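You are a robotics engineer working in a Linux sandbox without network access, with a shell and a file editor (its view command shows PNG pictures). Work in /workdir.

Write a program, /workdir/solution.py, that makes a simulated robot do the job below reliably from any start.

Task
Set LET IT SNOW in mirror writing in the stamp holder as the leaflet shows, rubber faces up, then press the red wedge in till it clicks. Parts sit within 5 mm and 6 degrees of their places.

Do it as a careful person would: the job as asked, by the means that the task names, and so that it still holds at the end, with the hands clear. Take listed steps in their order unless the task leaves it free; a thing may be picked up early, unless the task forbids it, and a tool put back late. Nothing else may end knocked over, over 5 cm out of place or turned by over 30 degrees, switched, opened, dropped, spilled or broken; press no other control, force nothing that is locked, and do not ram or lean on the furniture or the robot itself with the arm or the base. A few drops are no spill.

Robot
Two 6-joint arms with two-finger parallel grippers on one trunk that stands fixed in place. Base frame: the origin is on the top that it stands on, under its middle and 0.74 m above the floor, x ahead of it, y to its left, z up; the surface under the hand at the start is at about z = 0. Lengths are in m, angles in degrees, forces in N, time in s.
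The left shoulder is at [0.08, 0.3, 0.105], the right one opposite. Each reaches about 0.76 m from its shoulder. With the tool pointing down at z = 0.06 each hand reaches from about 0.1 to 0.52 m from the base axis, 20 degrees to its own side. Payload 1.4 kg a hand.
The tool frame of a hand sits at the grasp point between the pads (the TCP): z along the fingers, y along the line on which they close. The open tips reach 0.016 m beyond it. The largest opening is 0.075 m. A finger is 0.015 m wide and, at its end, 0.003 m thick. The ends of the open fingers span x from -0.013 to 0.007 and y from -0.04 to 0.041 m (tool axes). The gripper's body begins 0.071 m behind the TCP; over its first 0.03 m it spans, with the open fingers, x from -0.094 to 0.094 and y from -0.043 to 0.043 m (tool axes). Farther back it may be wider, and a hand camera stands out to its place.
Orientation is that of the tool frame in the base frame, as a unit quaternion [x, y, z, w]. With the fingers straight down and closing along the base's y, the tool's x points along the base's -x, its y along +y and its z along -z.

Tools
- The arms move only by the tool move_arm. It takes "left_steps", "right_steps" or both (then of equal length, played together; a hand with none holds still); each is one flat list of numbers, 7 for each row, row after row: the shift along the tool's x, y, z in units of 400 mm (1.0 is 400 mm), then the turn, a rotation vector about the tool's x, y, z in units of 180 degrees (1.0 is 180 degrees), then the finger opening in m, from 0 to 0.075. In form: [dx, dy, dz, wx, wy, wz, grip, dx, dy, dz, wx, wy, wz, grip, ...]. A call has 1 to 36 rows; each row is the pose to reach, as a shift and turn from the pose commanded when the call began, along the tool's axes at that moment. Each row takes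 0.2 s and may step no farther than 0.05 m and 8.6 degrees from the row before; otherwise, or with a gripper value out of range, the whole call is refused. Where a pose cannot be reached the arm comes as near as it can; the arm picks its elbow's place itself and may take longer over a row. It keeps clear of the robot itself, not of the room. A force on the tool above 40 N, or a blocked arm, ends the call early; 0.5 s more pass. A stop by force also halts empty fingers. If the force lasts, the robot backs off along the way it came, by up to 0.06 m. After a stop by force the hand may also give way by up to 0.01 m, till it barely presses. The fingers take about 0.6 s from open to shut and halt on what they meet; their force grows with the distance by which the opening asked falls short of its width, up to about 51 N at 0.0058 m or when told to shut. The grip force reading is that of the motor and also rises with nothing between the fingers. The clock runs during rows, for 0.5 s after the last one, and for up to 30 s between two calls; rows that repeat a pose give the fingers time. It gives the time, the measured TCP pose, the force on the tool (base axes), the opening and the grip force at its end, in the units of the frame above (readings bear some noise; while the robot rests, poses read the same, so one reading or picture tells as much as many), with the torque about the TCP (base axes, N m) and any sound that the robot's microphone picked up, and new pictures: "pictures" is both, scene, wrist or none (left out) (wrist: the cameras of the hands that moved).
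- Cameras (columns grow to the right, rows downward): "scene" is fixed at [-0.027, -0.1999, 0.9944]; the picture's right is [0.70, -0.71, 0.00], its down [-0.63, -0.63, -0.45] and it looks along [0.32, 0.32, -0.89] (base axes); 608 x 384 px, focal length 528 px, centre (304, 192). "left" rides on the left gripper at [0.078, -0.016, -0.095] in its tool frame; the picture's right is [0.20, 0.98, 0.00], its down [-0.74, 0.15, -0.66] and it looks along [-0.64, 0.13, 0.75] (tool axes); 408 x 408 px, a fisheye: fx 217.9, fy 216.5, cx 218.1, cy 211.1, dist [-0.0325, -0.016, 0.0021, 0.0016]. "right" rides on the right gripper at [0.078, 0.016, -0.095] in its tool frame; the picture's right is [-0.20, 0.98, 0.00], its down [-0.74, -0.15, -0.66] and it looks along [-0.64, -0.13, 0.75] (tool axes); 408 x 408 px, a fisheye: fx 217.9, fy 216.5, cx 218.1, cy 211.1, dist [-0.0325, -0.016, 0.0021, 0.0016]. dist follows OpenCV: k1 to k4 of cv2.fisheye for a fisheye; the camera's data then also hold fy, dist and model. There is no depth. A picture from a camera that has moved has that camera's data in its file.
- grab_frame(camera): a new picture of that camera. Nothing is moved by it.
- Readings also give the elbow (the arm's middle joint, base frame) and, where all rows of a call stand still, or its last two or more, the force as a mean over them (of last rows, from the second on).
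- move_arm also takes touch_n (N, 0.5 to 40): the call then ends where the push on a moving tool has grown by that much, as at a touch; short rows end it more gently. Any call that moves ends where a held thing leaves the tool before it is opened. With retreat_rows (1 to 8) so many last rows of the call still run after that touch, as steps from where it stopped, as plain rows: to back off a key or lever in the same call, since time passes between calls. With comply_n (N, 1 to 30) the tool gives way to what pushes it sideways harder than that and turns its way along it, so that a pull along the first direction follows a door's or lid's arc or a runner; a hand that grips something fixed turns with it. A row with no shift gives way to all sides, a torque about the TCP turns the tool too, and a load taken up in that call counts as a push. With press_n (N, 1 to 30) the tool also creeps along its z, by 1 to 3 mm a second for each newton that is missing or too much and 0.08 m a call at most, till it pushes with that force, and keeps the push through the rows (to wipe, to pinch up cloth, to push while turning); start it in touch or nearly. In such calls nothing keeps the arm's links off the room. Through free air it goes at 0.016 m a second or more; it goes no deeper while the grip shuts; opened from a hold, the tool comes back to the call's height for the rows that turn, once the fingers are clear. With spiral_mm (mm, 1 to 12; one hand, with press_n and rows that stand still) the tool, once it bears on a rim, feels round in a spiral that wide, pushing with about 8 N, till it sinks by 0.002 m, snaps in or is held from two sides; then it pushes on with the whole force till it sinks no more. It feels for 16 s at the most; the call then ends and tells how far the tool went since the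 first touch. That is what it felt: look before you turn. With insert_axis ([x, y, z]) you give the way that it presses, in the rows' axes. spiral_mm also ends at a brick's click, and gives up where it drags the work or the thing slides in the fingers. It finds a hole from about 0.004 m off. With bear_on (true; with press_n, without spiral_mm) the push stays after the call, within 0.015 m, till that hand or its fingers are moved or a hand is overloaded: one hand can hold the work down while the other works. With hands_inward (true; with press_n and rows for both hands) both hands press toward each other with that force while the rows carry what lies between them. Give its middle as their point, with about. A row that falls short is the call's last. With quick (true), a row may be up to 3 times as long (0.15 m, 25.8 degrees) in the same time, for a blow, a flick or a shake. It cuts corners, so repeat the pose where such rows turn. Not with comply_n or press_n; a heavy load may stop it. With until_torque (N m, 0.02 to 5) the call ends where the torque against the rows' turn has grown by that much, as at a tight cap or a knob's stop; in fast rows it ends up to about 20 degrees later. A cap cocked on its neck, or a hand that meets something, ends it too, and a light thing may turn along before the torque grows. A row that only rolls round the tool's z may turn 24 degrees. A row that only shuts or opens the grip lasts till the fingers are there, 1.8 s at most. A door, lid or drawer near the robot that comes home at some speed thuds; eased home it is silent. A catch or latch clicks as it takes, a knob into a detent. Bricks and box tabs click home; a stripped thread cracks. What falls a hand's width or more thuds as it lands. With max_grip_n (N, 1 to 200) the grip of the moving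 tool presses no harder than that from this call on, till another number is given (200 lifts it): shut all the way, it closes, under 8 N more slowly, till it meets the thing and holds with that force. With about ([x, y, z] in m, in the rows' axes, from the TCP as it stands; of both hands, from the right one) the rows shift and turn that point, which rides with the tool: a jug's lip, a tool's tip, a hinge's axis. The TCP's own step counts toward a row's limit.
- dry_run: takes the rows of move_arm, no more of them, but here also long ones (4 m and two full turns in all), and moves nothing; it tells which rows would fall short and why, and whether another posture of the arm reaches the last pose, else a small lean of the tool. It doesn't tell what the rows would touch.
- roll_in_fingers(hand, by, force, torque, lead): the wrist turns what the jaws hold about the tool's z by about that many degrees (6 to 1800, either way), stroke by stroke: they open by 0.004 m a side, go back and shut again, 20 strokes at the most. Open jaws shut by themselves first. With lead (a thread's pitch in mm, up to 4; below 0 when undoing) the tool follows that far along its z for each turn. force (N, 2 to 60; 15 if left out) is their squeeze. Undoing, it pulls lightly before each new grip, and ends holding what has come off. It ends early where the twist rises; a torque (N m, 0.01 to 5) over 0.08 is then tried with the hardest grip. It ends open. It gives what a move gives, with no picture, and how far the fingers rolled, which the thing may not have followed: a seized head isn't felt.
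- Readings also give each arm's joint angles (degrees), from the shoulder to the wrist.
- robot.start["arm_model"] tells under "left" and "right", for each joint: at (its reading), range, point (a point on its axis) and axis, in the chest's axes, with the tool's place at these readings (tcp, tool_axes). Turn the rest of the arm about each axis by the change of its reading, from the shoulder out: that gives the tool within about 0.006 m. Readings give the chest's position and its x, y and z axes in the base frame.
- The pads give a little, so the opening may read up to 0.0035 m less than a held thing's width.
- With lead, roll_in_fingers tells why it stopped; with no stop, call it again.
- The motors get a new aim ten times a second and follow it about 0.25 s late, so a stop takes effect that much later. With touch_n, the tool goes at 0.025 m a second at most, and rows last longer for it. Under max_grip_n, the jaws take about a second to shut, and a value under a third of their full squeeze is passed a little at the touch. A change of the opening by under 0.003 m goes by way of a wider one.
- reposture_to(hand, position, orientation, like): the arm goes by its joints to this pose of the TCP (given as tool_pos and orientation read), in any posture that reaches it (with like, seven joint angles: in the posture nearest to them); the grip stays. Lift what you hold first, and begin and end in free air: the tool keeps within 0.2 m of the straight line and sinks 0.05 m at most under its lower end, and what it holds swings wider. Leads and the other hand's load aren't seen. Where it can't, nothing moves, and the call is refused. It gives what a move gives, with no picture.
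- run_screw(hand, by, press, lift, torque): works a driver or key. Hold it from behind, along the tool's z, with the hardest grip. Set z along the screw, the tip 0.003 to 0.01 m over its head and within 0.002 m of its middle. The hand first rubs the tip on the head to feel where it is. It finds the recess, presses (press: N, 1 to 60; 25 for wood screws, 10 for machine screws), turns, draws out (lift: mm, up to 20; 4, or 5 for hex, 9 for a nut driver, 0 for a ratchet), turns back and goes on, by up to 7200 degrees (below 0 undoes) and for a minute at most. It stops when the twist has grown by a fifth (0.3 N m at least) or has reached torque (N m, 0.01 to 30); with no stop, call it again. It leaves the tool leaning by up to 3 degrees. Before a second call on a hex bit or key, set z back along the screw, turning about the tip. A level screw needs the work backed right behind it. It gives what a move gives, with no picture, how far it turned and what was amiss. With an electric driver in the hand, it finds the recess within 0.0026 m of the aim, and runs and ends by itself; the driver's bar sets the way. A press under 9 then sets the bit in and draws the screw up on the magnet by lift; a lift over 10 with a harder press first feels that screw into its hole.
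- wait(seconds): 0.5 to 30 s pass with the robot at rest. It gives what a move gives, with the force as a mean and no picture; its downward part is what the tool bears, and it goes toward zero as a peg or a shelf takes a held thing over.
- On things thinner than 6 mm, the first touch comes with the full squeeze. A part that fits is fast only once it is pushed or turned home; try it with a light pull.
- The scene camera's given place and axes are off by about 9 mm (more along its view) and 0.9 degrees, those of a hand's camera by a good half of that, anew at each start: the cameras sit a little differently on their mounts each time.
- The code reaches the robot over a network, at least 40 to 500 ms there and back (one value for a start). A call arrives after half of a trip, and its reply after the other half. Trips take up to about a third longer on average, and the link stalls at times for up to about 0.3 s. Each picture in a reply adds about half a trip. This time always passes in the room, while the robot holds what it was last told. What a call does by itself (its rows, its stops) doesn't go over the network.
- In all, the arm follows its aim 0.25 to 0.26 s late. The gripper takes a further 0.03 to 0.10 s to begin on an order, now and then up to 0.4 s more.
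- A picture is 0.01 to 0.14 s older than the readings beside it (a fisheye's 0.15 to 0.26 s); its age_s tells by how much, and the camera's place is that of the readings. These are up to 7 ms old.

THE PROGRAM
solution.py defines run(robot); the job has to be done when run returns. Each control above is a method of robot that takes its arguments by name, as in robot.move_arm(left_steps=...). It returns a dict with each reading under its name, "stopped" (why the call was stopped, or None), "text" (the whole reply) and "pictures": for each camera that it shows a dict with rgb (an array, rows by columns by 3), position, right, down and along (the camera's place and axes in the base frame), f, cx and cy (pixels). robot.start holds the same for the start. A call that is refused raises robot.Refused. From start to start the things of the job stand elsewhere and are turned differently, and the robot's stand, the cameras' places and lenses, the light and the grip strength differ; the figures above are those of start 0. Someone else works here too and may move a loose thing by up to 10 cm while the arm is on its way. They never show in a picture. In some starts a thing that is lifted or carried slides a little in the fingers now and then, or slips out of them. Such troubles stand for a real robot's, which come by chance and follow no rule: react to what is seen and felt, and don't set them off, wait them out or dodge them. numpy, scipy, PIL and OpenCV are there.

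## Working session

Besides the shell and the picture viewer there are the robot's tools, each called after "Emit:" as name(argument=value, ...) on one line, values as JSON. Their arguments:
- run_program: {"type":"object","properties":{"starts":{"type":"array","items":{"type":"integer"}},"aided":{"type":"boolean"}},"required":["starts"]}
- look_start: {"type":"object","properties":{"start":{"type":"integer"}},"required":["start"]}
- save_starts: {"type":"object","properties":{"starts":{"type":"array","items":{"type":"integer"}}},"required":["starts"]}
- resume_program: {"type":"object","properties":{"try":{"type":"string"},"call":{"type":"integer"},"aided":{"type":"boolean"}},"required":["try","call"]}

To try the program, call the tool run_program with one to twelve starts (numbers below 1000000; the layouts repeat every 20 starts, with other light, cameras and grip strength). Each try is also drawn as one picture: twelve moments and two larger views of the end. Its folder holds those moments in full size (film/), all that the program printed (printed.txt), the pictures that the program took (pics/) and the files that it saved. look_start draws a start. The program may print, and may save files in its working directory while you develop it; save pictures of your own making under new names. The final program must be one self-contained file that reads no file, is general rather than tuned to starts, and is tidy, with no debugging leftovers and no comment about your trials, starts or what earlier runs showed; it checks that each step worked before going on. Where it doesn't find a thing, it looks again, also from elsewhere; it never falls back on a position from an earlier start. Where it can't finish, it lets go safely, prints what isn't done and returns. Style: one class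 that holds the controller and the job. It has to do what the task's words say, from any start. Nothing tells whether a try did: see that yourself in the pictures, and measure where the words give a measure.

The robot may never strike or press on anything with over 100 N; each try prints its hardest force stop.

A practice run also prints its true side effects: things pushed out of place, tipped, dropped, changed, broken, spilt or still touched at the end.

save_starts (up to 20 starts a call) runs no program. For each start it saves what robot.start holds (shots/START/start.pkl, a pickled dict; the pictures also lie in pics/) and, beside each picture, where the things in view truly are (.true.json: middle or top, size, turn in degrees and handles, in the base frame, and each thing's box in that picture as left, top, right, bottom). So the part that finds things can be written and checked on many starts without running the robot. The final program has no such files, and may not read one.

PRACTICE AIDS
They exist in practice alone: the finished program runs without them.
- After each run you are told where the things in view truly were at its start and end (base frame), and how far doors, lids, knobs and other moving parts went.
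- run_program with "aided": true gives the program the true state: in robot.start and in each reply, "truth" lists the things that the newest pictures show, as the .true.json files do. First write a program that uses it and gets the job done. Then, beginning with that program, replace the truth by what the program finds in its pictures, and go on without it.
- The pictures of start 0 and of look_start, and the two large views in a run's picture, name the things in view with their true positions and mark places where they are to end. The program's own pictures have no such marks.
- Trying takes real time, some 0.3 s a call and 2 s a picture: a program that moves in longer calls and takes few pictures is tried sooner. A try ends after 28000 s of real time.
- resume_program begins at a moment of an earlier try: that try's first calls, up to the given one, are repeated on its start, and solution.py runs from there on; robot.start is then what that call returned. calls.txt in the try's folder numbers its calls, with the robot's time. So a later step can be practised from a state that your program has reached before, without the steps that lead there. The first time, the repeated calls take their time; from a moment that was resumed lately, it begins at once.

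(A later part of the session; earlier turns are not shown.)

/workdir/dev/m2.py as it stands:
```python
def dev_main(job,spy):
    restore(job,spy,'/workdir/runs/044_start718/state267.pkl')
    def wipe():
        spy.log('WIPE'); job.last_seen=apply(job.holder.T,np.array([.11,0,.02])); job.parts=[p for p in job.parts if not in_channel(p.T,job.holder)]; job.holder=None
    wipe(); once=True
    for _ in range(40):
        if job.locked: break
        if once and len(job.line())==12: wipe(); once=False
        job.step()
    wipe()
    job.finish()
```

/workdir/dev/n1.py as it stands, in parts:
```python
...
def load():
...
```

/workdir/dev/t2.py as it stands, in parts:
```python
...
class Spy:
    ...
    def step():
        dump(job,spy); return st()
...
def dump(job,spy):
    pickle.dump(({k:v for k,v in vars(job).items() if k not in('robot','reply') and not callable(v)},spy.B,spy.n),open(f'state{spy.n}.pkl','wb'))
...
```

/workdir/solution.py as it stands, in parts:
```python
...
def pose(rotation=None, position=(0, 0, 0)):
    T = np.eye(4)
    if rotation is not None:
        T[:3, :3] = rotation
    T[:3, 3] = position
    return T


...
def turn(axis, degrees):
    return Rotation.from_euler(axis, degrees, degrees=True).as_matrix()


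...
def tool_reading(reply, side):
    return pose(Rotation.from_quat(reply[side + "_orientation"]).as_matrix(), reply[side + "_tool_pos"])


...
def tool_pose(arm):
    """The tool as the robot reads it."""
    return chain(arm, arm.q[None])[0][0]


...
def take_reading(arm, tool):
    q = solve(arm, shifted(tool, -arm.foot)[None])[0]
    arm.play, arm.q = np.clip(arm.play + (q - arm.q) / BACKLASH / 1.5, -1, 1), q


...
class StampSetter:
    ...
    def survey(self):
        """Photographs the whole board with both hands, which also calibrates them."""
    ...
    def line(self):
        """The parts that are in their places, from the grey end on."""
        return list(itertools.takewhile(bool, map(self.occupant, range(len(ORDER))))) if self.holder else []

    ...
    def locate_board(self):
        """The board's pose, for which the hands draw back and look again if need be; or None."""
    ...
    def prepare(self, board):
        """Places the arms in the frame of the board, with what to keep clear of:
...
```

Emit:
run_program(starts=[42010,42131,42252,42373,42494,42515,42636,42757,42878,42999])

```text
start 42010: the program ran to its end; ended at 2326 s after 411 calls; force stops 0; side effects: none; picture: runs/057_start42010/film.png
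truly, at the start (base frame, m): stamp holder middle [0.21, 0.02, 0.021], turned -90.0 degrees; letter w stamp middle [0.416, -0.255, 0.024], turned 41.0 degrees; letter o stamp middle [0.365, 0.063, 0.024], turned -47.0 degrees; letter n stamp middle [0.253, -0.247, 0.024], turned -17.0 degrees; letter s stamp middle [0.341, 0.021, 0.024], turned 74.0 degrees; snowflake stamp middle [0.364, 0.269, 0.024], turned 13.0 degrees; letter t stamp middle [0.402, 0.137, 0.024], turned 10.0 degrees; letter i stamp middle [0.125, -0.079, 0.024], turned -121.0 degrees; snowflake stamp middle [0.327, 0.294, 0.024], turned 87.0 degrees; letter t stamp middle [0.278, -0.066, 0.024], turned 66.0 degrees; letter e stamp middle [0.319, -0.099, 0.024], turned 82.0 degrees; letter l stamp middle [0.136, -0.157, 0.024], turned 122.0 degrees; locking wedge middle [0.126, 0.037, 0.025], turned 123.0 degrees; letter h stamp middle [0.365, 0.23, 0.024], turned -90.0 degrees; greeting stamp leaflet middle [0.537, 0.02, 0.133], turned -90.0 degrees; letter a stamp middle [0.295, 0.02, 0.024], turned -90.0 degrees
truly, at the end (base frame, m): stamp holder middle [0.21, 0.02, 0.021], turned -90.0 degrees; letter w stamp middle [0.432, -0.153, 0.022], turned -134.0 degrees; letter o stamp middle [0.365, 0.063, 0.024], turned -47.0 degrees; letter n stamp middle [0.253, -0.247, 0.024], turned -17.0 degrees; letter s stamp middle [0.341, 0.021, 0.024], turned 74.0 degrees; snowflake stamp middle [0.364, 0.269, 0.024], turned 13.0 degrees; letter t stamp middle [0.402, 0.137, 0.024], turned 10.0 degrees; letter i stamp middle [0.125, -0.079, 0.024], turned -121.0 degrees; snowflake stamp middle [0.327, 0.294, 0.024], turned 87.0 degrees; letter t stamp middle [0.278, -0.066, 0.024], turned 66.0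 degrees; letter e stamp middle [0.319, -0.099, 0.024], turned 82.0 degrees; letter l stamp middle [0.136, -0.157, 0.024], turned 122.0 degrees; locking wedge middle [0.126, 0.037, 0.025], turned 123.0 degrees; letter h stamp middle [0.365, 0.23, 0.024], turned -90.0 degrees
The stamp W has slipped out of the fingers.
Not done. Not seen in place: W, O, N, S, *, T, I, *, T, E, L, wedge - wedge locked: False

start 42131: the program ran to its end; ended at 827 s after 369 calls; force stops 0; side effects: none; picture: runs/057_start42131/film.png
truly, at the start (base frame, m): stamp holder middle [0.314, 0.025, 0.021], turned 86.0 degrees; letter w stamp middle [0.485, -0.041, 0.024], turned 177.0 degrees; letter o stamp middle [0.388, 0.254, 0.024], turned -38.0 degrees; letter n stamp middle [0.462, -0.176, 0.024], turned 108.0 degrees; letter s stamp middle [0.346, -0.224, 0.024], turned -177.0 degrees; snowflake stamp middle [0.325, 0.312, 0.024], turned 103.0 degrees; letter t stamp middle [0.228, 0.082, 0.024], turned -73.0 degrees; letter i stamp middle [0.203, -0.24, 0.015], turned -45.0 degrees; snowflake stamp middle [0.247, 0.022, 0.024], turned -101.0 degrees; letter t stamp middle [0.452, 0.078, 0.024], turned -32.0 degrees; letter e stamp middle [0.436, -0.039, 0.024], turned -176.0 degrees; letter l stamp middle [0.286, -0.164, 0.024], turned 26.0 degrees; locking wedge middle [0.417, -0.18, 0.025], turned 5.0 degrees; letter h stamp middle [0.465, 0.28, 0.024], turned -90.0 degrees; letter a stamp middle [0.395, 0.07, 0.024], turned -90.0 degrees; blue project board middle [0.37, 0.07, 0.009], turned -90.0 degrees
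truly, at the end (base frame, m): stamp holder middle [0.314, 0.025, 0.021], turned 86.0 degrees; letter w stamp middle [0.307, -0.085, 0.036], turned 86.0 degrees; letter o stamp middle [0.309, -0.065, 0.036], turned -94.0 degrees; letter n stamp middle [0.31, -0.045, 0.036], turned 86.0 degrees; letter s stamp middle [0.311, -0.025, 0.036], turned -94.0 degrees; snowflake stamp middle [0.316, 0.055, 0.036], turned 86.0 degrees; letter t stamp middle [0.313, 0.015, 0.036], turned 86.0 degrees; letter i stamp middle [0.315, 0.035, 0.036], turned 86.0 degrees; snowflake stamp middle [0.312, -0.005, 0.036], turned -94.0 degrees; letter t stamp middle [0.317, 0.075, 0.036], turned 86.0 degrees; letter e stamp middle [0.319, 0.095, 0.036], turned 86.0 degrees; letter l stamp middle [0.32, 0.115, 0.036], turned 86.0 degrees; locking wedge middle [0.321, 0.136, 0.037], turned 85.0 degrees; letter h stamp middle [0.465, 0.28, 0.024], turned -90.0 degrees; blue project board middle [0.37, 0.07, 0.009], turned -90.0 degrees; letter a stamp middle [0.395, 0.07, 0.024], turned -90.0 degrees
Done: the line is set and the wedge has clicked.

start 42252: the program ran to its end; ended at 991 s after 414 calls; force stops 0; side effects: none; picture: runs/057_start42252/film.png
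truly, at the start (base frame, m): stamp holder middle [0.26, 0.17, 0.021], turned -90.0 degrees; letter w stamp middle [0.429, 0.276, 0.024], turned -84.0 degrees; letter o stamp middle [0.273, 0.414, 0.024], turned 77.0 degrees; letter n stamp middle [0.44, 0.18, 0.024], turned -126.0 degrees; letter s stamp middle [0.437, -0.068, 0.024], turned 172.0 degrees; snowflake stamp middle [0.386, 0.343, 0.024], turned 117.0 degrees; letter t stamp middle [0.362, -0.107, 0.024], turned 17.0 degrees; letter i stamp middle [0.182, 0.138, 0.024], turned 149.0 degrees; snowflake stamp middle [0.379, 0.029, 0.024], turned -147.0 degrees; letter t stamp middle [0.194, 0.196, 0.024], turned -154.0 degrees; letter e stamp middle [0.359, -0.02, 0.024], turned 22.0 degrees; letter l stamp middle [0.267, 0.368, 0.024], turned -39.0 degrees; locking wedge middle [0.133, -0.05, 0.008], turned 14.0 degrees; letter h stamp middle [0.415, 0.38, 0.024], turned -90.0 degrees; letter a stamp middle [0.345, 0.17, 0.024], turned -90.0 degrees; blue project board middle [0.32, 0.17, 0.009], turned -90.0 degrees
truly, at the end (base frame, m): stamp holder middle [0.26, 0.17, 0.021], turned -90.0 degrees; letter w stamp middle [0.26, 0.28, 0.036], turned -90.0 degrees; letter o stamp middle [0.26, 0.26, 0.036], turned -90.0 degrees; letter n stamp middle [0.26, 0.24, 0.036], turned -90.0 degrees; letter s stamp middle [0.26, 0.22, 0.036], turned 90.0 degrees; snowflake stamp middle [0.26, 0.2, 0.036], turned 90.0 degrees; letter t stamp middle [0.26, 0.12, 0.036], turned -90.0 degrees; letter i stamp middle [0.26, 0.16, 0.036], turned 90.0 degrees; snowflake stamp middle [0.26, 0.14, 0.036], turned 90.0 degrees; letter t stamp middle [0.26, 0.18, 0.036], turned -90.0 degrees; letter e stamp middle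 [0.26, 0.1, 0.036], turned -90.0 degrees; letter l stamp middle [0.26, 0.08, 0.036], turned -90.0 degrees; locking wedge middle [0.26, 0.058, 0.037], turned -90.0 degrees; letter h stamp middle [0.415, 0.38, 0.024], turned -90.0 degrees; blue project board middle [0.32, 0.17, 0.009], turned -90.0 degrees; letter a stamp middle [0.345, 0.17, 0.024], turned -90.0 degrees
The wedge has shifted in the fingers.
Done: the line is set and the wedge has clicked.

start 42373: the program ran to its end; ended at 781 s after 355 calls; force stops 0; side effects: none; picture: runs/057_start42373/film.png
truly, at the start (base frame, m): stamp holder middle [0.276, 0.105, 0.021], turned -95.0 degrees; letter w stamp middle [0.433, -0.1, 0.024], turned 134.0 degrees; letter o stamp middle [0.455, 0.037, 0.024], turned -35.0 degrees; letter n stamp middle [0.359, 0.197, 0.024], turned 163.0 degrees; letter s stamp middle [0.207, -0.138, 0.024], turned -94.0 degrees; snowflake stamp middle [0.393, 0.255, 0.024], turned 14.0 degrees; letter t stamp middle [0.285, 0.359, 0.024], turned 166.0 degrees; letter i stamp middle [0.437, 0.165, 0.024], turned -151.0 degrees; snowflake stamp middle [0.258, 0.308, 0.024], turned 29.0 degrees; letter t stamp middle [0.42, 0.106, 0.024], turned 69.0 degrees; letter e stamp middle [0.259, -0.059, 0.024], turned -51.0 degrees; letter l stamp middle [0.334, -0.155, 0.024], turned 145.0 degrees; locking wedge middle [0.432, -0.164, 0.025], turned 110.0 degrees; letter h stamp middle [0.415, 0.33, 0.024], turned -90.0 degrees; letter a stamp middle [0.345, 0.12, 0.024], turned -90.0 degrees; blue project board middle [0.32, 0.12, 0.009], turned -90.0 degrees
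truly, at the end (base frame, m): stamp holder middle [0.276, 0.105, 0.021], turned -95.0 degrees; letter w stamp middle [0.285, 0.215, 0.036], turned -95.0 degrees; letter o stamp middle [0.284, 0.195, 0.036], turned -95.0 degrees; letter n stamp middle [0.282, 0.175, 0.036], turned 85.0 degrees; letter s stamp middle [0.28, 0.155, 0.036], turned -95.0 degrees; snowflake stamp middle [0.279, 0.135, 0.036], turned -95.0 degrees; letter t stamp middle [0.272, 0.055, 0.036], turned -95.0 degrees; letter i stamp middle [0.275, 0.095, 0.036], turned 85.0 degrees; snowflake stamp middle [0.274, 0.075, 0.036], turned -95.0 degrees; letter t stamp middle [0.277, 0.115, 0.036], turned -95.0 degrees; letter e stamp middle [0.27, 0.035, 0.036], turned -95.0 degrees; letter l stamp middle [0.269, 0.015, 0.036], turned -94.0 degrees; locking wedge middle [0.267, -0.006, 0.037], turned 85.0 degrees; letter h stamp middle [0.415, 0.33, 0.024], turned -90.0 degrees; letter a stamp middle [0.345, 0.12, 0.024], turned -90.0 degrees; blue project board middle [0.32, 0.12, 0.009], turned -90.0 degrees
The stamp T has slipped out of the fingers.
Done: the line is set and the wedge has clicked.

start 42494: the program ran to its end; ended at 776 s after 326 calls; force stops 0; side effects: none; picture: runs/057_start42494/film.png
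truly, at the start (base frame, m): stamp holder middle [0.31, 0.22, 0.021], turned -90.0 degrees; letter w stamp middle [0.431, 0.083, 0.024], turned -69.0 degrees; letter o stamp middle [0.336, 0.407, 0.024], turned 62.0 degrees; letter n stamp middle [0.247, 0.152, 0.024], turned 89.0 degrees; letter s stamp middle [0.466, -0.066, 0.024], turned 144.0 degrees; snowflake stamp middle [0.465, 0.223, 0.024], turned -8.0 degrees; letter t stamp middle [0.344, -0.08, 0.024], turned -46.0 degrees; letter i stamp middle [0.264, 0.045, 0.024], turned -146.0 degrees; snowflake stamp middle [0.393, 0.506, 0.024], turned -91.0 degrees; letter t stamp middle [0.509, 0.043, 0.024], turned -155.0 degrees; letter e stamp middle [0.256, 0.341, 0.024], turned 10.0 degrees; letter l stamp middle [0.24, 0.193, 0.024], turned -166.0 degrees; locking wedge middle [0.255, 0.252, 0.025], turned 8.0 degrees; letter a stamp middle [0.395, 0.22, 0.024], turned -90.0 degrees; blue project board middle [0.37, 0.22, 0.009], turned -90.0 degrees; letter h stamp middle [0.465, 0.43, 0.024], turned -90.0 degrees
truly, at the end (base frame, m): stamp holder middle [0.31, 0.22, 0.021], turned -90.0 degrees; letter w stamp middle [0.31, 0.33, 0.036], turned -90.0 degrees; letter o stamp middle [0.31, 0.31, 0.036], turned -90.0 degrees; letter n stamp middle [0.31, 0.29, 0.036], turned 90.0 degrees; letter s stamp middle [0.31, 0.27, 0.036], turned 90.0 degrees; snowflake stamp middle [0.31, 0.25, 0.036], turned -90.0 degrees; letter t stamp middle [0.31, 0.17, 0.036], turned -90.0 degrees; letter i stamp middle [0.31, 0.21, 0.036], turned -90.0 degrees; snowflake stamp middle [0.31, 0.19, 0.036], turned 90.0 degrees; letter t stamp middle [0.31, 0.23, 0.036], turned -90.0 degrees; letter e stamp middle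 [0.31, 0.15, 0.036], turned -90.0 degrees; letter l stamp middle [0.31, 0.129, 0.036], turned -90.0 degrees; locking wedge middle [0.31, 0.108, 0.037], turned -90.0 degrees; letter h stamp middle [0.465, 0.43, 0.024], turned -90.0 degrees; blue project board middle [0.37, 0.22, 0.009], turned -90.0 degrees; letter a stamp middle [0.395, 0.22, 0.024], turned -90.0 degrees
Done: the line is set and the wedge has clicked.

start 42515: the program ran to its end; ended at 821 s after 371 calls; force stops 0; side effects: none; picture: runs/057_start42515/film.png
truly, at the start (base frame, m): stamp holder middle [0.31, 0.22, 0.021], turned -90.0 degrees; letter w stamp middle [0.385, 0.157, 0.024], turned 146.0 degrees; letter o stamp middle [0.48, 0.388, 0.024], turned 42.0 degrees; letter n stamp middle [0.44, 0.054, 0.024], turned -22.0 degrees; letter s stamp middle [0.446, 0.222, 0.024], turned 36.0 degrees; snowflake stamp middle [0.375, 0.407, 0.024], turned -49.0 degrees; letter t stamp middle [0.354, 0.01, 0.024], turned -97.0 degrees; letter i stamp middle [0.25, 0.314, 0.024], turned -176.0 degrees; snowflake stamp middle [0.454, 0.297, 0.024], turned 104.0 degrees; letter t stamp middle [0.294, -0.039, 0.024], turned -51.0 degrees; letter e stamp middle [0.317, 0.484, 0.024], turned 13.0 degrees; letter l stamp middle [0.512, -0.078, 0.024], turned -110.0 degrees; locking wedge middle [0.231, -0.047, 0.025], turned -95.0 degrees; letter a stamp middle [0.395, 0.22, 0.024], turned -90.0 degrees; blue project board middle [0.37, 0.22, 0.009], turned -90.0 degrees; letter h stamp middle [0.465, 0.43, 0.024], turned -90.0 degrees
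truly, at the end (base frame, m): stamp holder middle [0.31, 0.22, 0.021], turned -90.0 degrees; letter w stamp middle [0.31, 0.33, 0.036], turned -90.0 degrees; letter o stamp middle [0.31, 0.31, 0.036], turned -90.0 degrees; letter n stamp middle [0.31, 0.29, 0.036], turned -90.0 degrees; letter s stamp middle [0.31, 0.27, 0.036], turned -90.0 degrees; snowflake stamp middle [0.31, 0.19, 0.036], turned -90.0 degrees; letter t stamp middle [0.31, 0.23, 0.036], turned -90.0 degrees; letter i stamp middle [0.31, 0.21, 0.036], turned 90.0 degrees; snowflake stamp middle [0.31, 0.25, 0.036], turned -90.0 degrees; letter t stamp middle [0.31, 0.17, 0.036], turned -90.0 degrees; letter e stamp middle [0.31, 0.15, 0.036], turned -90.0 degrees; letter l stamp middle [0.31, 0.13, 0.036], turned -90.0 degrees; locking wedge middle [0.31, 0.108, 0.037], turned -90.0 degrees; letter h stamp middle [0.465, 0.43, 0.024], turned -90.0 degrees; blue project board middle [0.37, 0.22, 0.009], turned -90.0 degrees; letter a stamp middle [0.395, 0.22, 0.024], turned -90.0 degrees
Done: the line is set and the wedge has clicked.

start 42636: the program ran to its end; ended at 756 s after 330 calls; force stops 0; side effects: none; picture: runs/057_start42636/film.png
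truly, at the start (base frame, m): stamp holder middle [0.198, 0.124, 0.02], turned 59.0 degrees; letter w stamp middle [0.293, -0.092, 0.024], turned 157.0 degrees; letter o stamp middle [0.403, 0.389, 0.024], turned -127.0 degrees; letter n stamp middle [0.385, -0.078, 0.024], turned 96.0 degrees; letter s stamp middle [0.557, -0.123, 0.015], turned -101.0 degrees; snowflake stamp middle [0.388, 0.077, 0.024], turned 46.0 degrees; letter t stamp middle [0.404, 0.012, 0.024], turned 20.0 degrees; letter i stamp middle [0.45, -0.167, 0.024], turned 124.0 degrees; snowflake stamp middle [0.312, 0.287, 0.024], turned -86.0 degrees; letter t stamp middle [0.344, -0.143, 0.024], turned -173.0 degrees; letter e stamp middle [0.416, 0.174, 0.024], turned 18.0 degrees; letter l stamp middle [0.461, -0.077, 0.024], turned 180.0 degrees; locking wedge middle [0.291, -0.141, 0.025], turned 7.0 degrees; letter h stamp middle [0.408, 0.324, 0.024], turned -89.0 degrees; letter a stamp middle [0.341, 0.113, 0.024], turned -89.0 degrees; blue project board middle [0.316, 0.112, 0.009], turned -89.0 degrees
truly, at the end (base frame, m): stamp holder middle [0.197, 0.124, 0.02], turned 59.0 degrees; letter w stamp middle [0.14, 0.03, 0.033], turned 59.0 degrees; letter o stamp middle [0.15, 0.047, 0.034], turned 59.0 degrees; letter n stamp middle [0.161, 0.064, 0.034], turned 59.0 degrees; letter s stamp middle [0.171, 0.082, 0.034], turned 59.0 degrees; snowflake stamp middle [0.181, 0.099, 0.034], turned -121.0 degrees; letter t stamp middle [0.192, 0.116, 0.035], turned 59.0 degrees; letter i stamp middle [0.202, 0.133, 0.035], turned -121.0 degrees; snowflake stamp middle [0.212, 0.15, 0.035], turned 59.0 degrees; letter t stamp middle [0.222, 0.167, 0.036], turned 59.0 degrees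; letter e stamp middle [0.233, 0.184, 0.036], turned 59.0 degrees; letter l stamp middle [0.244, 0.201, 0.036], turned 59.0 degrees; locking wedge middle [0.255, 0.22, 0.038], turned -121.0 degrees; letter h stamp middle [0.408, 0.323, 0.024], turned -89.0 degrees; blue project board middle [0.316, 0.112, 0.009], turned -89.0 degrees; letter a stamp middle [0.341, 0.113, 0.024], turned -89.0 degrees
The stamp S has shifted in the fingers.
Done: the line is set and the wedge has clicked.

start 42757: the program ran to its end; ended at 606 s after 296 calls; force stops 0; side effects: none; picture: runs/057_start42757/film.png
truly, at the start (base frame, m): stamp holder middle [0.26, 0.12, 0.021], turned -90.0 degrees; letter w stamp middle [0.44, 0.154, 0.024], turned -54.0 degrees; letter o stamp middle [0.329, 0.023, 0.024], turned 37.0 degrees; letter n stamp middle [0.34, -0.036, 0.024], turned -28.0 degrees; letter s stamp middle [0.443, 0.221, 0.024], turned 69.0 degrees; snowflake stamp middle [0.292, 0.338, 0.024], turned -172.0 degrees; letter t stamp middle [0.459, 0.356, 0.024], turned 78.0 degrees; letter i stamp middle [0.393, 0.159, 0.024], turned -30.0 degrees; snowflake stamp middle [0.184, 0.092, 0.024], turned 172.0 degrees; letter t stamp middle [0.171, 0.005, 0.024], turned 178.0 degrees; letter e stamp middle [0.443, 0.04, 0.024], turned 81.0 degrees; letter l stamp middle [0.304, -0.158, 0.024], turned -68.0 degrees; locking wedge middle [0.387, -0.01, 0.025], turned 14.0 degrees; letter h stamp middle [0.415, 0.33, 0.024], turned -90.0 degrees; letter a stamp middle [0.345, 0.12, 0.024], turned -90.0 degrees; blue project board middle [0.32, 0.12, 0.009], turned -90.0 degrees
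truly, at the end (base frame, m): stamp holder middle [0.26, 0.12, 0.021], turned -90.0 degrees; letter w stamp middle [0.26, 0.23, 0.036], turned -90.0 degrees; letter o stamp middle [0.26, 0.21, 0.036], turned 90.0 degrees; letter n stamp middle [0.26, 0.19, 0.036], turned -90.0 degrees; letter s stamp middle [0.26, 0.17, 0.036], turned 90.0 degrees; snowflake stamp middle [0.26, 0.09, 0.036], turned 90.0 degrees; letter t stamp middle [0.26, 0.07, 0.036], turned -90.0 degrees; letter i stamp middle [0.26, 0.11, 0.036], turned -90.0 degrees; snowflake stamp middle [0.26, 0.15, 0.036], turned 90.0 degrees; letter t stamp middle [0.26, 0.13, 0.036], turned -90.0 degrees; letter e stamp middle [0.26, 0.05, 0.036], turned -90.0 degrees; letter l stamp middle [0.26, 0.029, 0.036], turned -89.0 degrees; locking wedge middle [0.26, 0.008, 0.037], turned -89.0 degrees; letter h stamp middle [0.415, 0.33, 0.024], turned -90.0 degrees; blue project board middle [0.32, 0.12, 0.009], turned -90.0 degrees; letter a stamp middle [0.345, 0.12, 0.024], turned -90.0 degrees
The wedge has shifted in the fingers.
Done: the line is set and the wedge has clicked.

start 42878: the program ran to its end; ended at 771 s after 341 calls; force stops 0; side effects: none; picture: runs/057_start42878/film.png
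truly, at the start (base frame, m): stamp holder middle [0.257, 0.232, 0.021], turned -89.0 degrees; letter w stamp middle [0.249, 0.06, 0.024], turned 7.0 degrees; letter o stamp middle [0.288, 0.427, 0.024], turned 46.0 degrees; letter n stamp middle [0.455, 0.43, 0.024], turned 152.0 degrees; letter s stamp middle [0.187, -0.037, 0.024], turned -143.0 degrees; snowflake stamp middle [0.317, 0.298, 0.024], turned 0.0 degrees; letter t stamp middle [0.397, 0.28, 0.024], turned -164.0 degrees; letter i stamp middle [0.446, 0.174, 0.024], turned 153.0 degrees; snowflake stamp middle [0.313, 0.352, 0.024], turned -39.0 degrees; letter t stamp middle [0.342, 0.017, 0.024], turned 48.0 degrees; letter e stamp middle [0.228, 0.431, 0.024], turned -97.0 degrees; letter l stamp middle [0.279, -0.022, 0.024], turned 103.0 degrees; locking wedge middle [0.461, -0.023, 0.025], turned -127.0 degrees; letter a stamp middle [0.342, 0.233, 0.024], turned -89.0 degrees; blue project board middle [0.317, 0.233, 0.009], turned -89.0 degrees; letter h stamp middle [0.409, 0.445, 0.024], turned -89.0 degrees
truly, at the end (base frame, m): stamp holder middle [0.257, 0.232, 0.021], turned -89.0 degrees; letter w stamp middle [0.256, 0.342, 0.036], turned -89.0 degrees; letter o stamp middle [0.256, 0.322, 0.036], turned -89.0 degrees; letter n stamp middle [0.256, 0.302, 0.036], turned -89.0 degrees; letter s stamp middle [0.256, 0.282, 0.036], turned -89.0 degrees; snowflake stamp middle [0.257, 0.262, 0.036], turned -89.0 degrees; letter t stamp middle [0.257, 0.242, 0.036], turned -89.0 degrees; letter i stamp middle [0.258, 0.222, 0.036], turned 91.0 degrees; snowflake stamp middle [0.258, 0.202, 0.036], turned -89.0 degrees; letter t stamp middle [0.258, 0.182, 0.036], turned -89.0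 degrees; letter e stamp middle [0.258, 0.162, 0.036], turned -89.0 degrees; letter l stamp middle [0.259, 0.142, 0.036], turned -89.0 degrees; locking wedge middle [0.259, 0.121, 0.037], turned -89.0 degrees; letter h stamp middle [0.409, 0.445, 0.024], turned -89.0 degrees; letter a stamp middle [0.342, 0.233, 0.024], turned -89.0 degrees; blue project board middle [0.317, 0.233, 0.009], turned -89.0 degrees
Done: the line is set and the wedge has clicked.

start 42999: the program ran to its end; ended at 815 s after 380 calls; force stops 0; side effects: none; picture: runs/057_start42999/film.png
truly, at the start (base frame, m): stamp holder middle [0.273, 0.165, 0.021], turned 103.0 degrees; letter w stamp middle [0.405, -0.167, 0.024], turned -167.0 degrees; letter o stamp middle [0.48, 0.335, 0.024], turned 98.0 degrees; letter n stamp middle [0.504, 0.271, 0.024], turned -2.0 degrees; letter s stamp middle [0.324, -0.015, 0.024], turned 1.0 degrees; snowflake stamp middle [0.325, 0.331, 0.024], turned -75.0 degrees; letter t stamp middle [0.463, 0.066, 0.024], turned 28.0 degrees; letter i stamp middle [0.467, 0.229, 0.024], turned 140.0 degrees; snowflake stamp middle [0.435, -0.107, 0.024], turned -10.0 degrees; letter t stamp middle [0.507, -0.223, 0.024], turned 167.0 degrees; letter e stamp middle [0.45, 0.176, 0.024], turned 101.0 degrees; letter l stamp middle [0.41, -0.234, 0.024], turned 53.0 degrees; locking wedge middle [0.332, -0.089, 0.025], turned -23.0 degrees; letter h stamp middle [0.465, 0.28, 0.024], turned -90.0 degrees; letter a stamp middle [0.395, 0.07, 0.024], turned -90.0 degrees; blue project board middle [0.37, 0.07, 0.009], turned -90.0 degrees
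truly, at the end (base frame, m): stamp holder middle [0.273, 0.165, 0.021], turned 103.0 degrees; letter w stamp middle [0.297, 0.058, 0.036], turned 103.0 degrees; letter o stamp middle [0.293, 0.077, 0.036], turned 103.0 degrees; letter n stamp middle [0.289, 0.097, 0.036], turned -77.0 degrees; letter s stamp middle [0.284, 0.116, 0.036], turned 103.0 degrees; snowflake stamp middle [0.28, 0.136, 0.036], turned -78.0 degrees; letter t stamp middle [0.275, 0.155, 0.036], turned 102.0 degrees; letter i stamp middle [0.271, 0.175, 0.036], turned 102.0 degrees; snowflake stamp middle [0.267, 0.194, 0.036], turned -78.0 degrees; letter t stamp middle [0.262, 0.214, 0.036], turned 102.0 degrees; letter e stamp middle [0.258, 0.234, 0.036], turned 102.0 degrees; letter l stamp middle [0.253, 0.254, 0.036], turned 103.0 degrees; locking wedge middle [0.249, 0.274, 0.037], turned 103.0 degrees; letter h stamp middle [0.465, 0.28, 0.024], turned -90.0 degrees; blue project board middle [0.37, 0.07, 0.009], turned -90.0 degrees; letter a stamp middle [0.395, 0.07, 0.024], turned -90.0 degrees
Done: the line is set and the wedge has clicked.
```

View /workdir/runs/057_start42010/film.png

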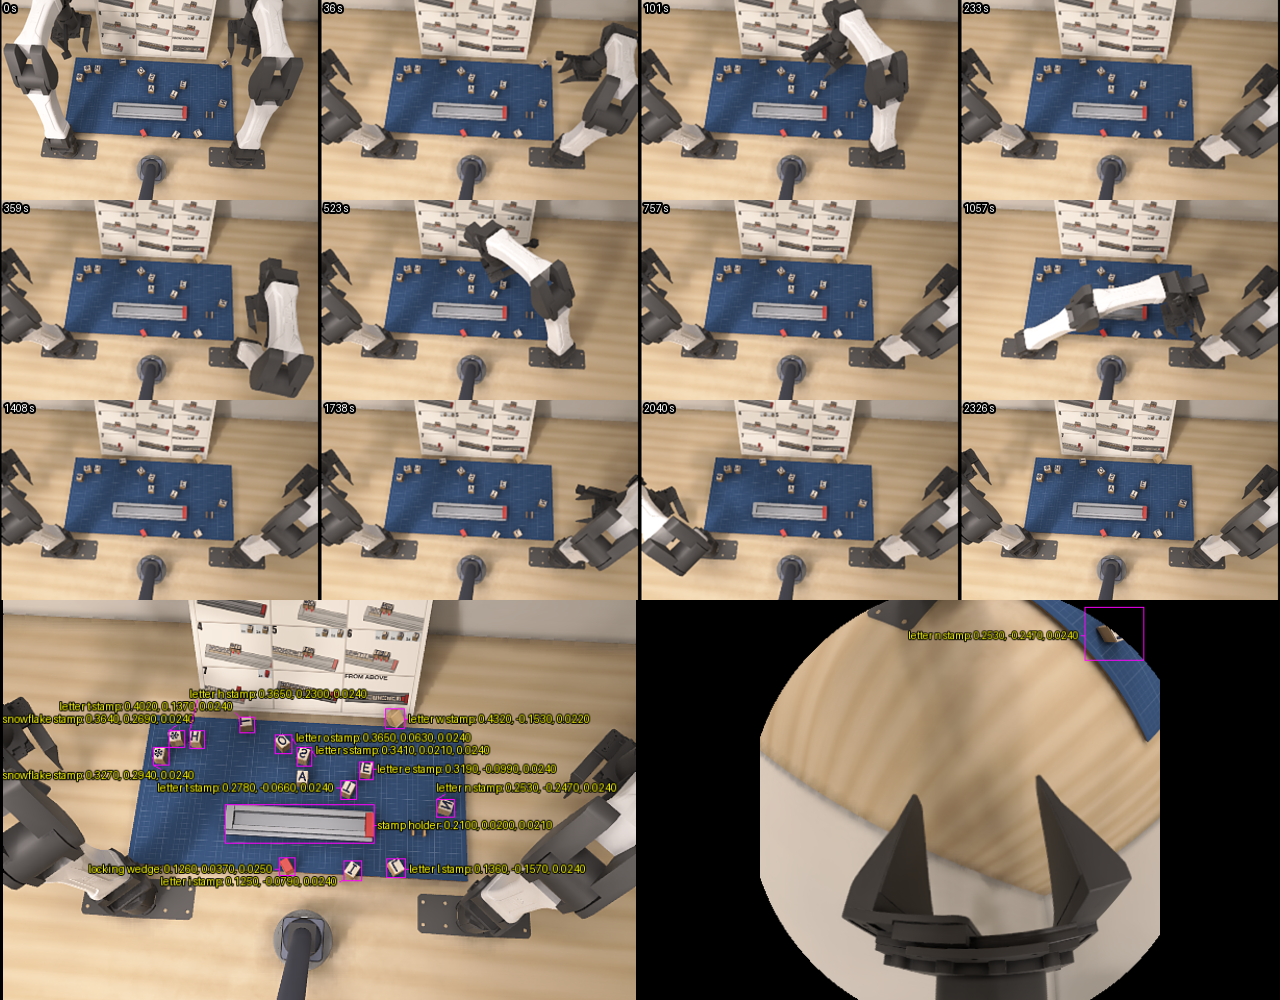

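```bash
cd /workdir; awk '{printf "%s:%s ", $1,$2}' runs/057_start42010/calls.txt | cut -c1-2500; echo; ls runs/057_start42010/pics | grep png | tr '\n' ' ' | cut -c1-1500; cat dev/t2.py | head -150; cat dev/rs.sh dev/m1.py
```

```text
1:3.0 2:5.3 3:6.8 4:12.1 5:13.6 6:16.3 7:17.8 8:23.3 9:24.8 10:29.9 11:32.1 12:33.5 13:36.0 14:37.5 15:40.0 16:41.5 17:44.0 18:45.4 19:73.7 20:75.1 21:78.8 22:80.3 23:81.9 24:83.4 25:85.4 26:88.0 27:91.8 28:96.0 29:100.6 30:102.1 31:109.6 32:111.0 33:121.8 34:123.3 35:140.4 36:144.2 37:145.7 38:159.1 39:160.6 40:175.9 41:177.8 42:181.1 43:182.6 44:195.7 45:197.1 46:212.8 47:214.3 48:233.3 49:236.4 50:237.9 51:251.2 52:252.7 53:268.6 54:270.1 55:287.9 56:291.0 57:292.5 58:307.8 59:309.2 60:322.4 61:323.9 62:340.2 63:341.6 64:359.0 65:360.4 66:371.9 67:375.1 68:376.6 69:388.9 70:390.4 71:403.7 72:405.1 73:417.4 74:418.9 75:428.6 76:436.1 77:437.6 78:440.5 79:447.8 80:456.1 81:457.6 82:460.7 83:461.8 84:463.3 85:466.5 86:471.1 87:472.6 88:474.9 89:480.5 90:488.3 91:489.8 92:496.4 93:497.9 94:507.6 95:509.1 96:523.1 97:524.6 98:537.7 99:539.2 100:552.0 101:553.5 102:568.5 103:570.0 104:591.1 105:592.2 106:595.5 107:597.0 108:610.9 109:616.3 110:617.8 111:634.6 112:637.3 113:638.8 114:654.2 115:656.7 116:658.2 117:673.4 118:674.9 119:689.9 120:691.4 121:710.7 122:716.0 123:717.5 124:736.5 125:738.0 126:756.9 127:764.5 128:765.9 129:774.9 130:779.3 131:783.4 132:787.8 133:791.5 134:793.0 135:800.8 136:802.3 137:805.6 138:807.9 139:809.4 140:816.6 141:818.1 142:828.4 143:829.9 144:848.4 145:849.9 146:868.9 147:870.4 148:880.2 149:882.7 150:888.2 151:889.7 152:892.3 153:898.2 154:903.3 155:904.8 156:907.5 157:910.3 158:911.8 159:918.8 160:920.3 161:932.1 162:933.6 163:950.5 164:952.0 165:966.4 166:967.9 167:983.1 168:984.6 169:1000.6 170:1002.1 171:1015.4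 172:1019.3 173:1020.8 174:1036.3 175:1039.0 176:1040.5 177:1057.1 178:1064.5 179:1072.2 180:1079.9 181:1083.9 182:1085.4 183:1101.1 184:1104.8 185:1106.3 186:1122.6 187:1125.1 188:1126.6 189:1139.5 190:1142.2 191:1143.7 192:1154.0 193:1157.3 194:1158.8 195:1174.3 196:1176.0 197:1177.5 198:1180.0 199:1186.9 200:1188.4 201:1191.5 202:1193.0 203:1195.7 204:1201.6 205:1203.1 206:1206.0 207:1209.1 208:1210.6 209:1217.5 210:1219.0 211:1228.6 212:1230.3 213:1232.2 214:1236.9 215:1238.4 216:1241.5 217:1245.4 218:1246.9 219:1257.5 220:1258.8 221:1263.0 222:1264.4 223:1269.3 224:1270.8 225:1278.8 226:1280.2 227:1291.3 228:1292.8 229:1307.9 230:1309.4 231:1326.4 232:1327.8 233:1345.5 234:1347.0 235:1361.1 236:1362.6 237:1376.9 238:1378.4 239:1392.7 240:1394.2 241:1408.0 242:1415.4 243:1416.8 244:1424.9 245:1426.3 246:1432.0 247:1433.5 248:1439.2 249:1447.5 250:1451.1 251:1452.5 252:1455.5 253:1463.7 254:1467.0 255:1470.1 25

000_left.png 000_right.png 000_scene.png 004_left.png 007_left.png 009_left.png 013_left.png 017_right.png 020_right.png 022_right.png 025_right.png 028_right.png 042_right.png 045_right.png 048_right.png 052_left.png 055_left.png 060_right.png 063_right.png 066_right.png 070_left.png 073_left.png 076_left.png 080_right.png 083_right.png 085_right.png 088_right.png 091_right.png 094_left.png 097_left.png 099_left.png 102_left.png 105_right.png 110_left.png 113_left.png 117_left.png 121_right.png 124_right.png 126_right.png 129_right.png 131_right.png 134_right.png 136_right.png 141_left.png 144_right.png 148_left.png 151_right.png 154_right.png 156_right.png 160_left.png 162_left.png 166_right.png 172_left.png 175_left.png 178_left.png 180_left.png 182_left.png 185_left.png 187_left.png 191_right.png 196_right.png 199_right.png 201_right.png 203_right.png 206_right.png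 208_right.png 210_right.png 213_right.png 216_right.png 219_left.png 226_right.png 229_left.png 233_right.png 236_left.png 239_right.png 242_right.png 246_right.png 248_right.png 251_right.png 254_right.png 256_right.png 261_left.png 264_left.png 269_right.png 271_right.png 273_right.png 275_right.png 277_right.png 280_right.png 282_right.png 284_right.png 286_right.png 288_right.png 292_left.png 294_left.png 296_left.png 300_right.png 305_left.png 307_left.png 310_left.png 312_left.png 314_left.png 316_left.png 318_left.png 321_left.png 323_left.png 325_left.png 327_left.png 329_left.png 332_left.png 335_right

import pickle,time,traceback
class Spy:
    def __init__(s,robot):
        s.r=robot; s.start=robot.start; s.f=open('log.txt','w'); s.truth={}; s.B=None; s.n=0; s.t=0; s.frames=[]; s.fresh={}
        s.note(robot.start)
    def log(s,*a): print(*a,file=s.f,flush=True)
    def note(s,r):
        tr=r.get('truth') or []
        for t in tr:
            if 'board' in t['name'] and s.B is None:
                s.B=pose(turn('z',t['yaw']),t['centre']); s.B[2,3]=0
        if tr: s.fresh=tr
    def true_parts(s):
        out=[]
        for t in s.fresh:
            n=t['name']; k={'stamp holder':'holder','locking wedge':WEDGE,'snowflake stamp':'*'}.get(n) or (n[7].upper() if n.startswith('letter') else None)
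            if k and s.B is not None: out.append((k,inverse(s.B)@pose(turn('z',t['yaw']),t['centre']),t.get('tilt',0)))
        return out
    def move_arm(s,**k):
        r=s.r.move_arm(**k); s.n+=1; s.note(r) if r.get('pictures') else 0; s.t=r['t']; side=[x for x in k if x.endswith('_steps')][0][:-6]
        snd=['sound '+str(r['heard'])] if r.get('heard') else []
        s.log(f"      #{s.n} t{r['t']:.1f} {side[0]} rows{len(k[side+'_steps'])//7} F{np.round(r[side+'_contact_force'],0)} w{r[side+'_gripper_width']*1e3:.1f} g{r[side+'_grip_force']:.0f}",r['stopped'] or '',*snd)
        if re.search('short|itself|reach',r['text']): s.log('        TEXT',' | '.join(l for l in r['text'].split('\n') if re.search('short|itself|reach',l))[:600], [k_ for k_ in r if not k_.startswith(('left_','right_'))])
        return r
    def grab_frame(s,**k):
        r=s.r.grab_frame(**k); s.n+=1; s.note(r); return r
    def __getattr__(s,n): return getattr(s.r,n)
def f6(A,B): return ' '.join(f'{x:.1f}' for x in offset(A,B)*np.r_[[1e3]*3,[57.3]*3])
def short(x):
    if isinstance(x,Record):
        if hasattr(x,'side'): return x.side
        if hasattr(x,'slack'): return f'move({x.arm.side} c{x.cost:.2f} w{x.grasp.width*1e3:.0f} slot{x.slot} to{(x.goal[:2,3]*1e3).round()})'
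        if hasattr(x,'kind'): return f'{x.kind}@{(x.T[:3,3]*1e3).round(1)}/{heading(x.T[:,0]):.0f}/up{x.T[2,2]:.2f}'
        if hasattr(x,'number'): return f'view{x.number}'
    if isinstance(x,np.ndarray): return str(((x[:3,3] if x.shape==(4,4) else x)*1e3).round(1)) if x.size<=16 else '..'
    if isinstance(x,float): return f'{x:.4g}'
    return str(x)[:30]
def traced(job,spy,names):
    depth=[0]
    def wrap(name):
        f=getattr(job,name)
        def g(*a,**k):
            spy.log(' '*depth[0]+name,*map(short,a)); depth[0]+=1; t0=time.process_time()
            try: r=f(*a,**k)
            finally: depth[0]-=1
            extra=''
            if name=='glide': extra='miss '+f6(hand_pose(a[0]),a[1])
            spy.log(' '*depth[0]+'<'+name,short(r),f'{time.process_time()-t0:.1f}s',extra)
            if name in('observe','survey'): report(job,spy,r,a[0] if a else None)
            return r
        setattr(job,name,g)
    for n in names:
        if hasattr(job,n): wrap(n)
    st=job.step
    def step():
        dump(job,spy); return st()
    job.step=step
    pic=job.picture
    def picture(arm):
        spy.prior=arm.held.grasp.copy() if arm.held else None; before=hand_pose(arm); q0=arm.q.copy(); v=pic(arm)
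        spy.log(f'      view{v.number} call#{spy.n} located{int(v.located)} surprise',f6(v.T@arm.hand,before),'after',f6(v.T@arm.hand,hand_pose(arm)))
        spy.frames.append(Record(**{k:x for k,x in vars(v).items() if k not in('image','tensor','pixels','usable')},truth=spy.true_parts(),prior=spy.prior,hand=arm.hand,side=arm.side))
        return v
    job.picture=picture
def report(job,spy,view,arm):
    tp=spy.true_parts(); out=[]
    things=[(p,p.T,'') for p in [*job.parts,job.holder] if p and view and p.seen==view.number]
    if arm and arm.held: things.append((arm.held,view.T@arm.hand@arm.held.grasp,f'HELD sure{int(arm.held.sure)} moved[{f6(arm.held.grasp,spy.prior)}] '))
    for p,T,tag in things:
        c=[t for t in tp if gap(t[1],T)[0]<0.02]
        if c:
            k,U,tilt=min(c,key=lambda t:gap(t[1],T)[0]); d=(T[:3,3]-U[:3,3])*1e3; dy=(heading(T[:,0])-heading(U[:,0])+90)%180-90
            if tag or k!=p.kind or np.abs(d).max()>0.8 or abs(dy)>1.5 or k=='holder': out.append(f"{tag}{p.kind}{'' if k==p.kind else '!='+k} e{d.round(1)} {dy:.1f} tilt{tilt}")
        elif tp: out.append(f'{tag}{p.kind} notruth')
    spy.log('        known',''.join(str(p.kind or '?')[0] for p in job.parts),'|',' ; '.join(out))
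    if spy.frames and view:
        spy.frames[-1].parts=[(p.kind,p.T) for p in [*job.parts,job.holder] if p]+([(arm.held.kind,view.T@arm.hand@arm.held.grasp)] if arm.held else [])
    H=[t[1] for t in tp if t[0]=='holder']
    if H:
        inside_=[(k,inverse(H[0])@U,tilt) for k,U,tilt in tp if k!='holder' and (np.abs((inverse(H[0])@U)[:3,3])<(.13,.02,.04)).all()]
        spy.log('        TRUE holder',short(H[0]),f'{heading(H[0][:,0]):.1f}',*[f'{k}{(U[:3,3]*1e3).round(1)}{heading(U[:,0]):.0f}/{t}' for k,U,t in sorted(inside_,key=lambda x:x[1][0,3])[-2:]])
NAMES='finish set_aside make_room inspect_line survey step plan pick insert put_down let_go glide travel observe examine search look_at park recover lock press verify clear'.split()
def dump(job,spy):
    pickle.dump(({k:v for k,v in vars(job).items() if k not in('robot','reply') and not callable(v)},spy.B,spy.n),open(f'state{spy.n}.pkl','wb'))
def restore(job,spy,path):
    d,spy.B,spy.n=pickle.load(open(path,'rb')); vars(job).update(d); job.reply=spy.start
    for p in job.parts+[a.held for a in job.arms if a.held]: p.proofread=getattr(p,'proofread',False)
def run(robot):
    np.set_printoptions(precision=2,suppress=True,linewidth=200)
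    spy=Spy(robot); job=StampSetter(spy); traced(job,spy,NAMES)
    try:
        dev_main(job,spy)
    except Exception:
        spy.log(traceback.format_exc()); print(traceback.format_exc()[-600:])
    pickle.dump(spy.frames,open('frames.pkl','wb'))
    print('t',spy.t,'calls',spy.n,'pics',job.pictures,'cpu',round(time.process_time()))
#!/bin/bash
# rs.sh RUN CALL STEPS : build a solution that resumes from a saved state
cd /workdir/dev
cat > m2.py <<EOF
def dev_main(job,spy):
    restore(job,spy,'$(ls -d /workdir/runs/$1*)/state$2.pkl')
    for _ in range($3):
        if job.locked: return job.finish()
        job.step()
EOF
cat p[0-9]_*.py t2.py m2.py > ../solution.py
def dev_main(job,spy):
    job.work(); job.finish()
```

```bash
cd /workdir/runs/057_start42010/pics; python - <<'E'
import cv2,numpy as np
ims=[cv2.imread(n+'.png') for n in ['028_right','042_right','080_right','083_right','085_right','088_right']]
ims=[cv2.resize(i[:310],None,fx=1.3,fy=1.3,interpolation=cv2.INTER_CUBIC) for i in ims]
cv2.imwrite('/workdir/v/a.png',np.vstack([np.hstack(ims[:3]),np.hstack(ims[3:])]))
E
cat /workdir/dev/m5.py /workdir/dev/m6.py /workdir/dev/m7.py
```

```text
def run(robot):
    import pickle
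    job=StampSetter(robot); job.prepare(pose(turn('z',-90),(0.32,0.0,0)))
    arm=job.arms[0]; job.park(job.arms[1]); B=pose(turn('z',-90),(0.32,0.0,0))
    rng=np.random.default_rng(0); out=[]; seen_=set()
    while len(out)<400:
        R=turn('z',rng.uniform(0,360))@turn('y',rng.uniform(0,55))@turn('z',rng.uniform(0,360))@DOWN
        H=pose(R,(rng.uniform(.09,.27),rng.uniform(-.3,.15),rng.uniform(.03,.1)))
        W=inverse(B)@H
        if leeway(arm,W[None])[0]<3 or job.room(W,0.036)<2*MM or H[2,0]>.68: continue
        q=joints_for(arm,W[None]); tool=chain(arm,q)[0][0]
        s=offset(inverse(arm.aim)@tool,pose())
        try: r=robot.dry_run(left_steps=np.r_[s[:3]/.4,s[3:]/np.pi,.036].tolist())
        except robot.Refused as e: r={'text':'refused '+str(e)}
        out.append((H,q[0],r['text']))
    pickle.dump((out,arm),open('dry.pkl','wb')); print([k for k in r])
import pickle
def run(robot):
    rng=np.random.default_rng(0); out=[]
    for side in ('left','right'):
        arm=make_arm(side,robot.start,pose()); sg=np.sign(arm.foot[1]); n=0
        while n<(700 if side=='left' else 150):
            p=np.array([rng.uniform(0.04,0.24),sg*rng.uniform(-0.1,0.42),rng.uniform(0.03,0.16)])-arm.foot
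            R=turn('z',rng.uniform(0,360))@turn('y',rng.uniform(0,45))@turn('z',rng.uniform(0,360))@DOWN
            T=pose(R,p); q=solve(arm,T[None])
            if gap(chain(arm,q)[0][0],T)[0]>2*MM or np.minimum(q-arm.limits[:,0],arm.limits[:,1]-q).min()<4: continue
            qs=arm.q+np.outer(np.linspace(0,1,5)[1:],q[0]-arm.q); Ts=chain(arm,qs)[0]; Ts[-1]=T
            steps=np.array([offset(inverse(arm.aim)@U,pose()) for U in Ts])
            rows=np.c_[steps[:,:3]/0.4,steps[:,3:]/np.pi,np.full(len(steps),0.035)]
            try: r=robot.dry_run(**{side+'_steps':rows.ravel().tolist()})['text']
            except robot.Refused as e: r='REF '+str(e)
            out.append((side,T,q[0],r)); n+=1
    pickle.dump((out,{k:v for k,v in robot.start.items() if k!='pictures'},[make_arm(s,robot.start,pose()) for s in('left','right')]),open('dry.pkl','wb'))
def dev_main(job,spy):
    global find_board
    if abs(spy.start['pictures']['scene']['position'][1]-1.3559)<.002:
        real=find_board; n=[0]
        def find_board(v):
            n[0]+=1; T=real(v); spy.log('BOARD',n[0],None if T is None else (T[:3,3],heading(T[:,0])))
            return T if n[0]>3 else None
    job.work(); job.finish()
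```

View /workdir/v/a.png

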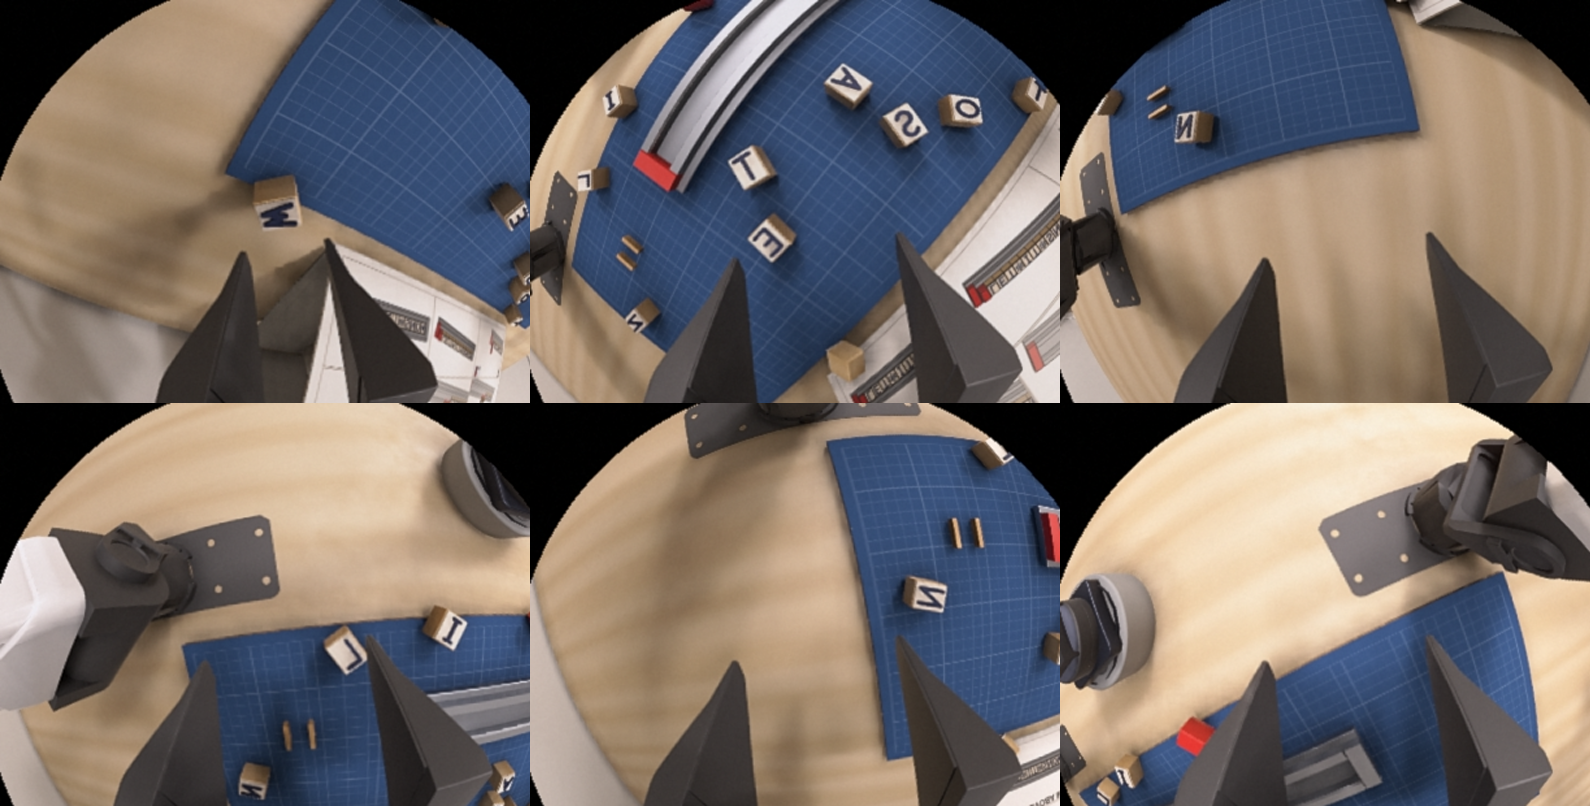

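Emit:
save_starts(starts=[42010])

```text
shots/42010: start.pkl, pics/000_scene.true.json, pics/000_right.true.json, pics/000_left.true.json
```

```bash
cd /workdir/dev; cat > m8.py <<'E'
def dev_main(job,spy):
    job.reply=NOW[0]; spy.B=pose(turn("z",-90),(0.27,0.02,0))
    for arm in job.arms:
        take_reading(arm,tool_reading(job.reply,arm.side)); arm.aim=tool_pose(arm)
    job.prepare(job.locate_board()); job.survey()
    for _ in range(STEPS):
        if job.line() or job.pictures>LIMIT: break
        job.step()
    dump(job,spy)
NOW=[]; run0=run; STEPS=6; LIMIT=25
def run(robot):
    NOW.append(robot.start)
    class R:
        start=pickle.load(open('/workdir/shots/42010/start.pkl','rb'))
        def __getattr__(s,n): return getattr(robot,n)
    run0(R())
E
cat p[0-9]_*.py t2.py m8.py > ../solution.py
```

```text
(no output)
```

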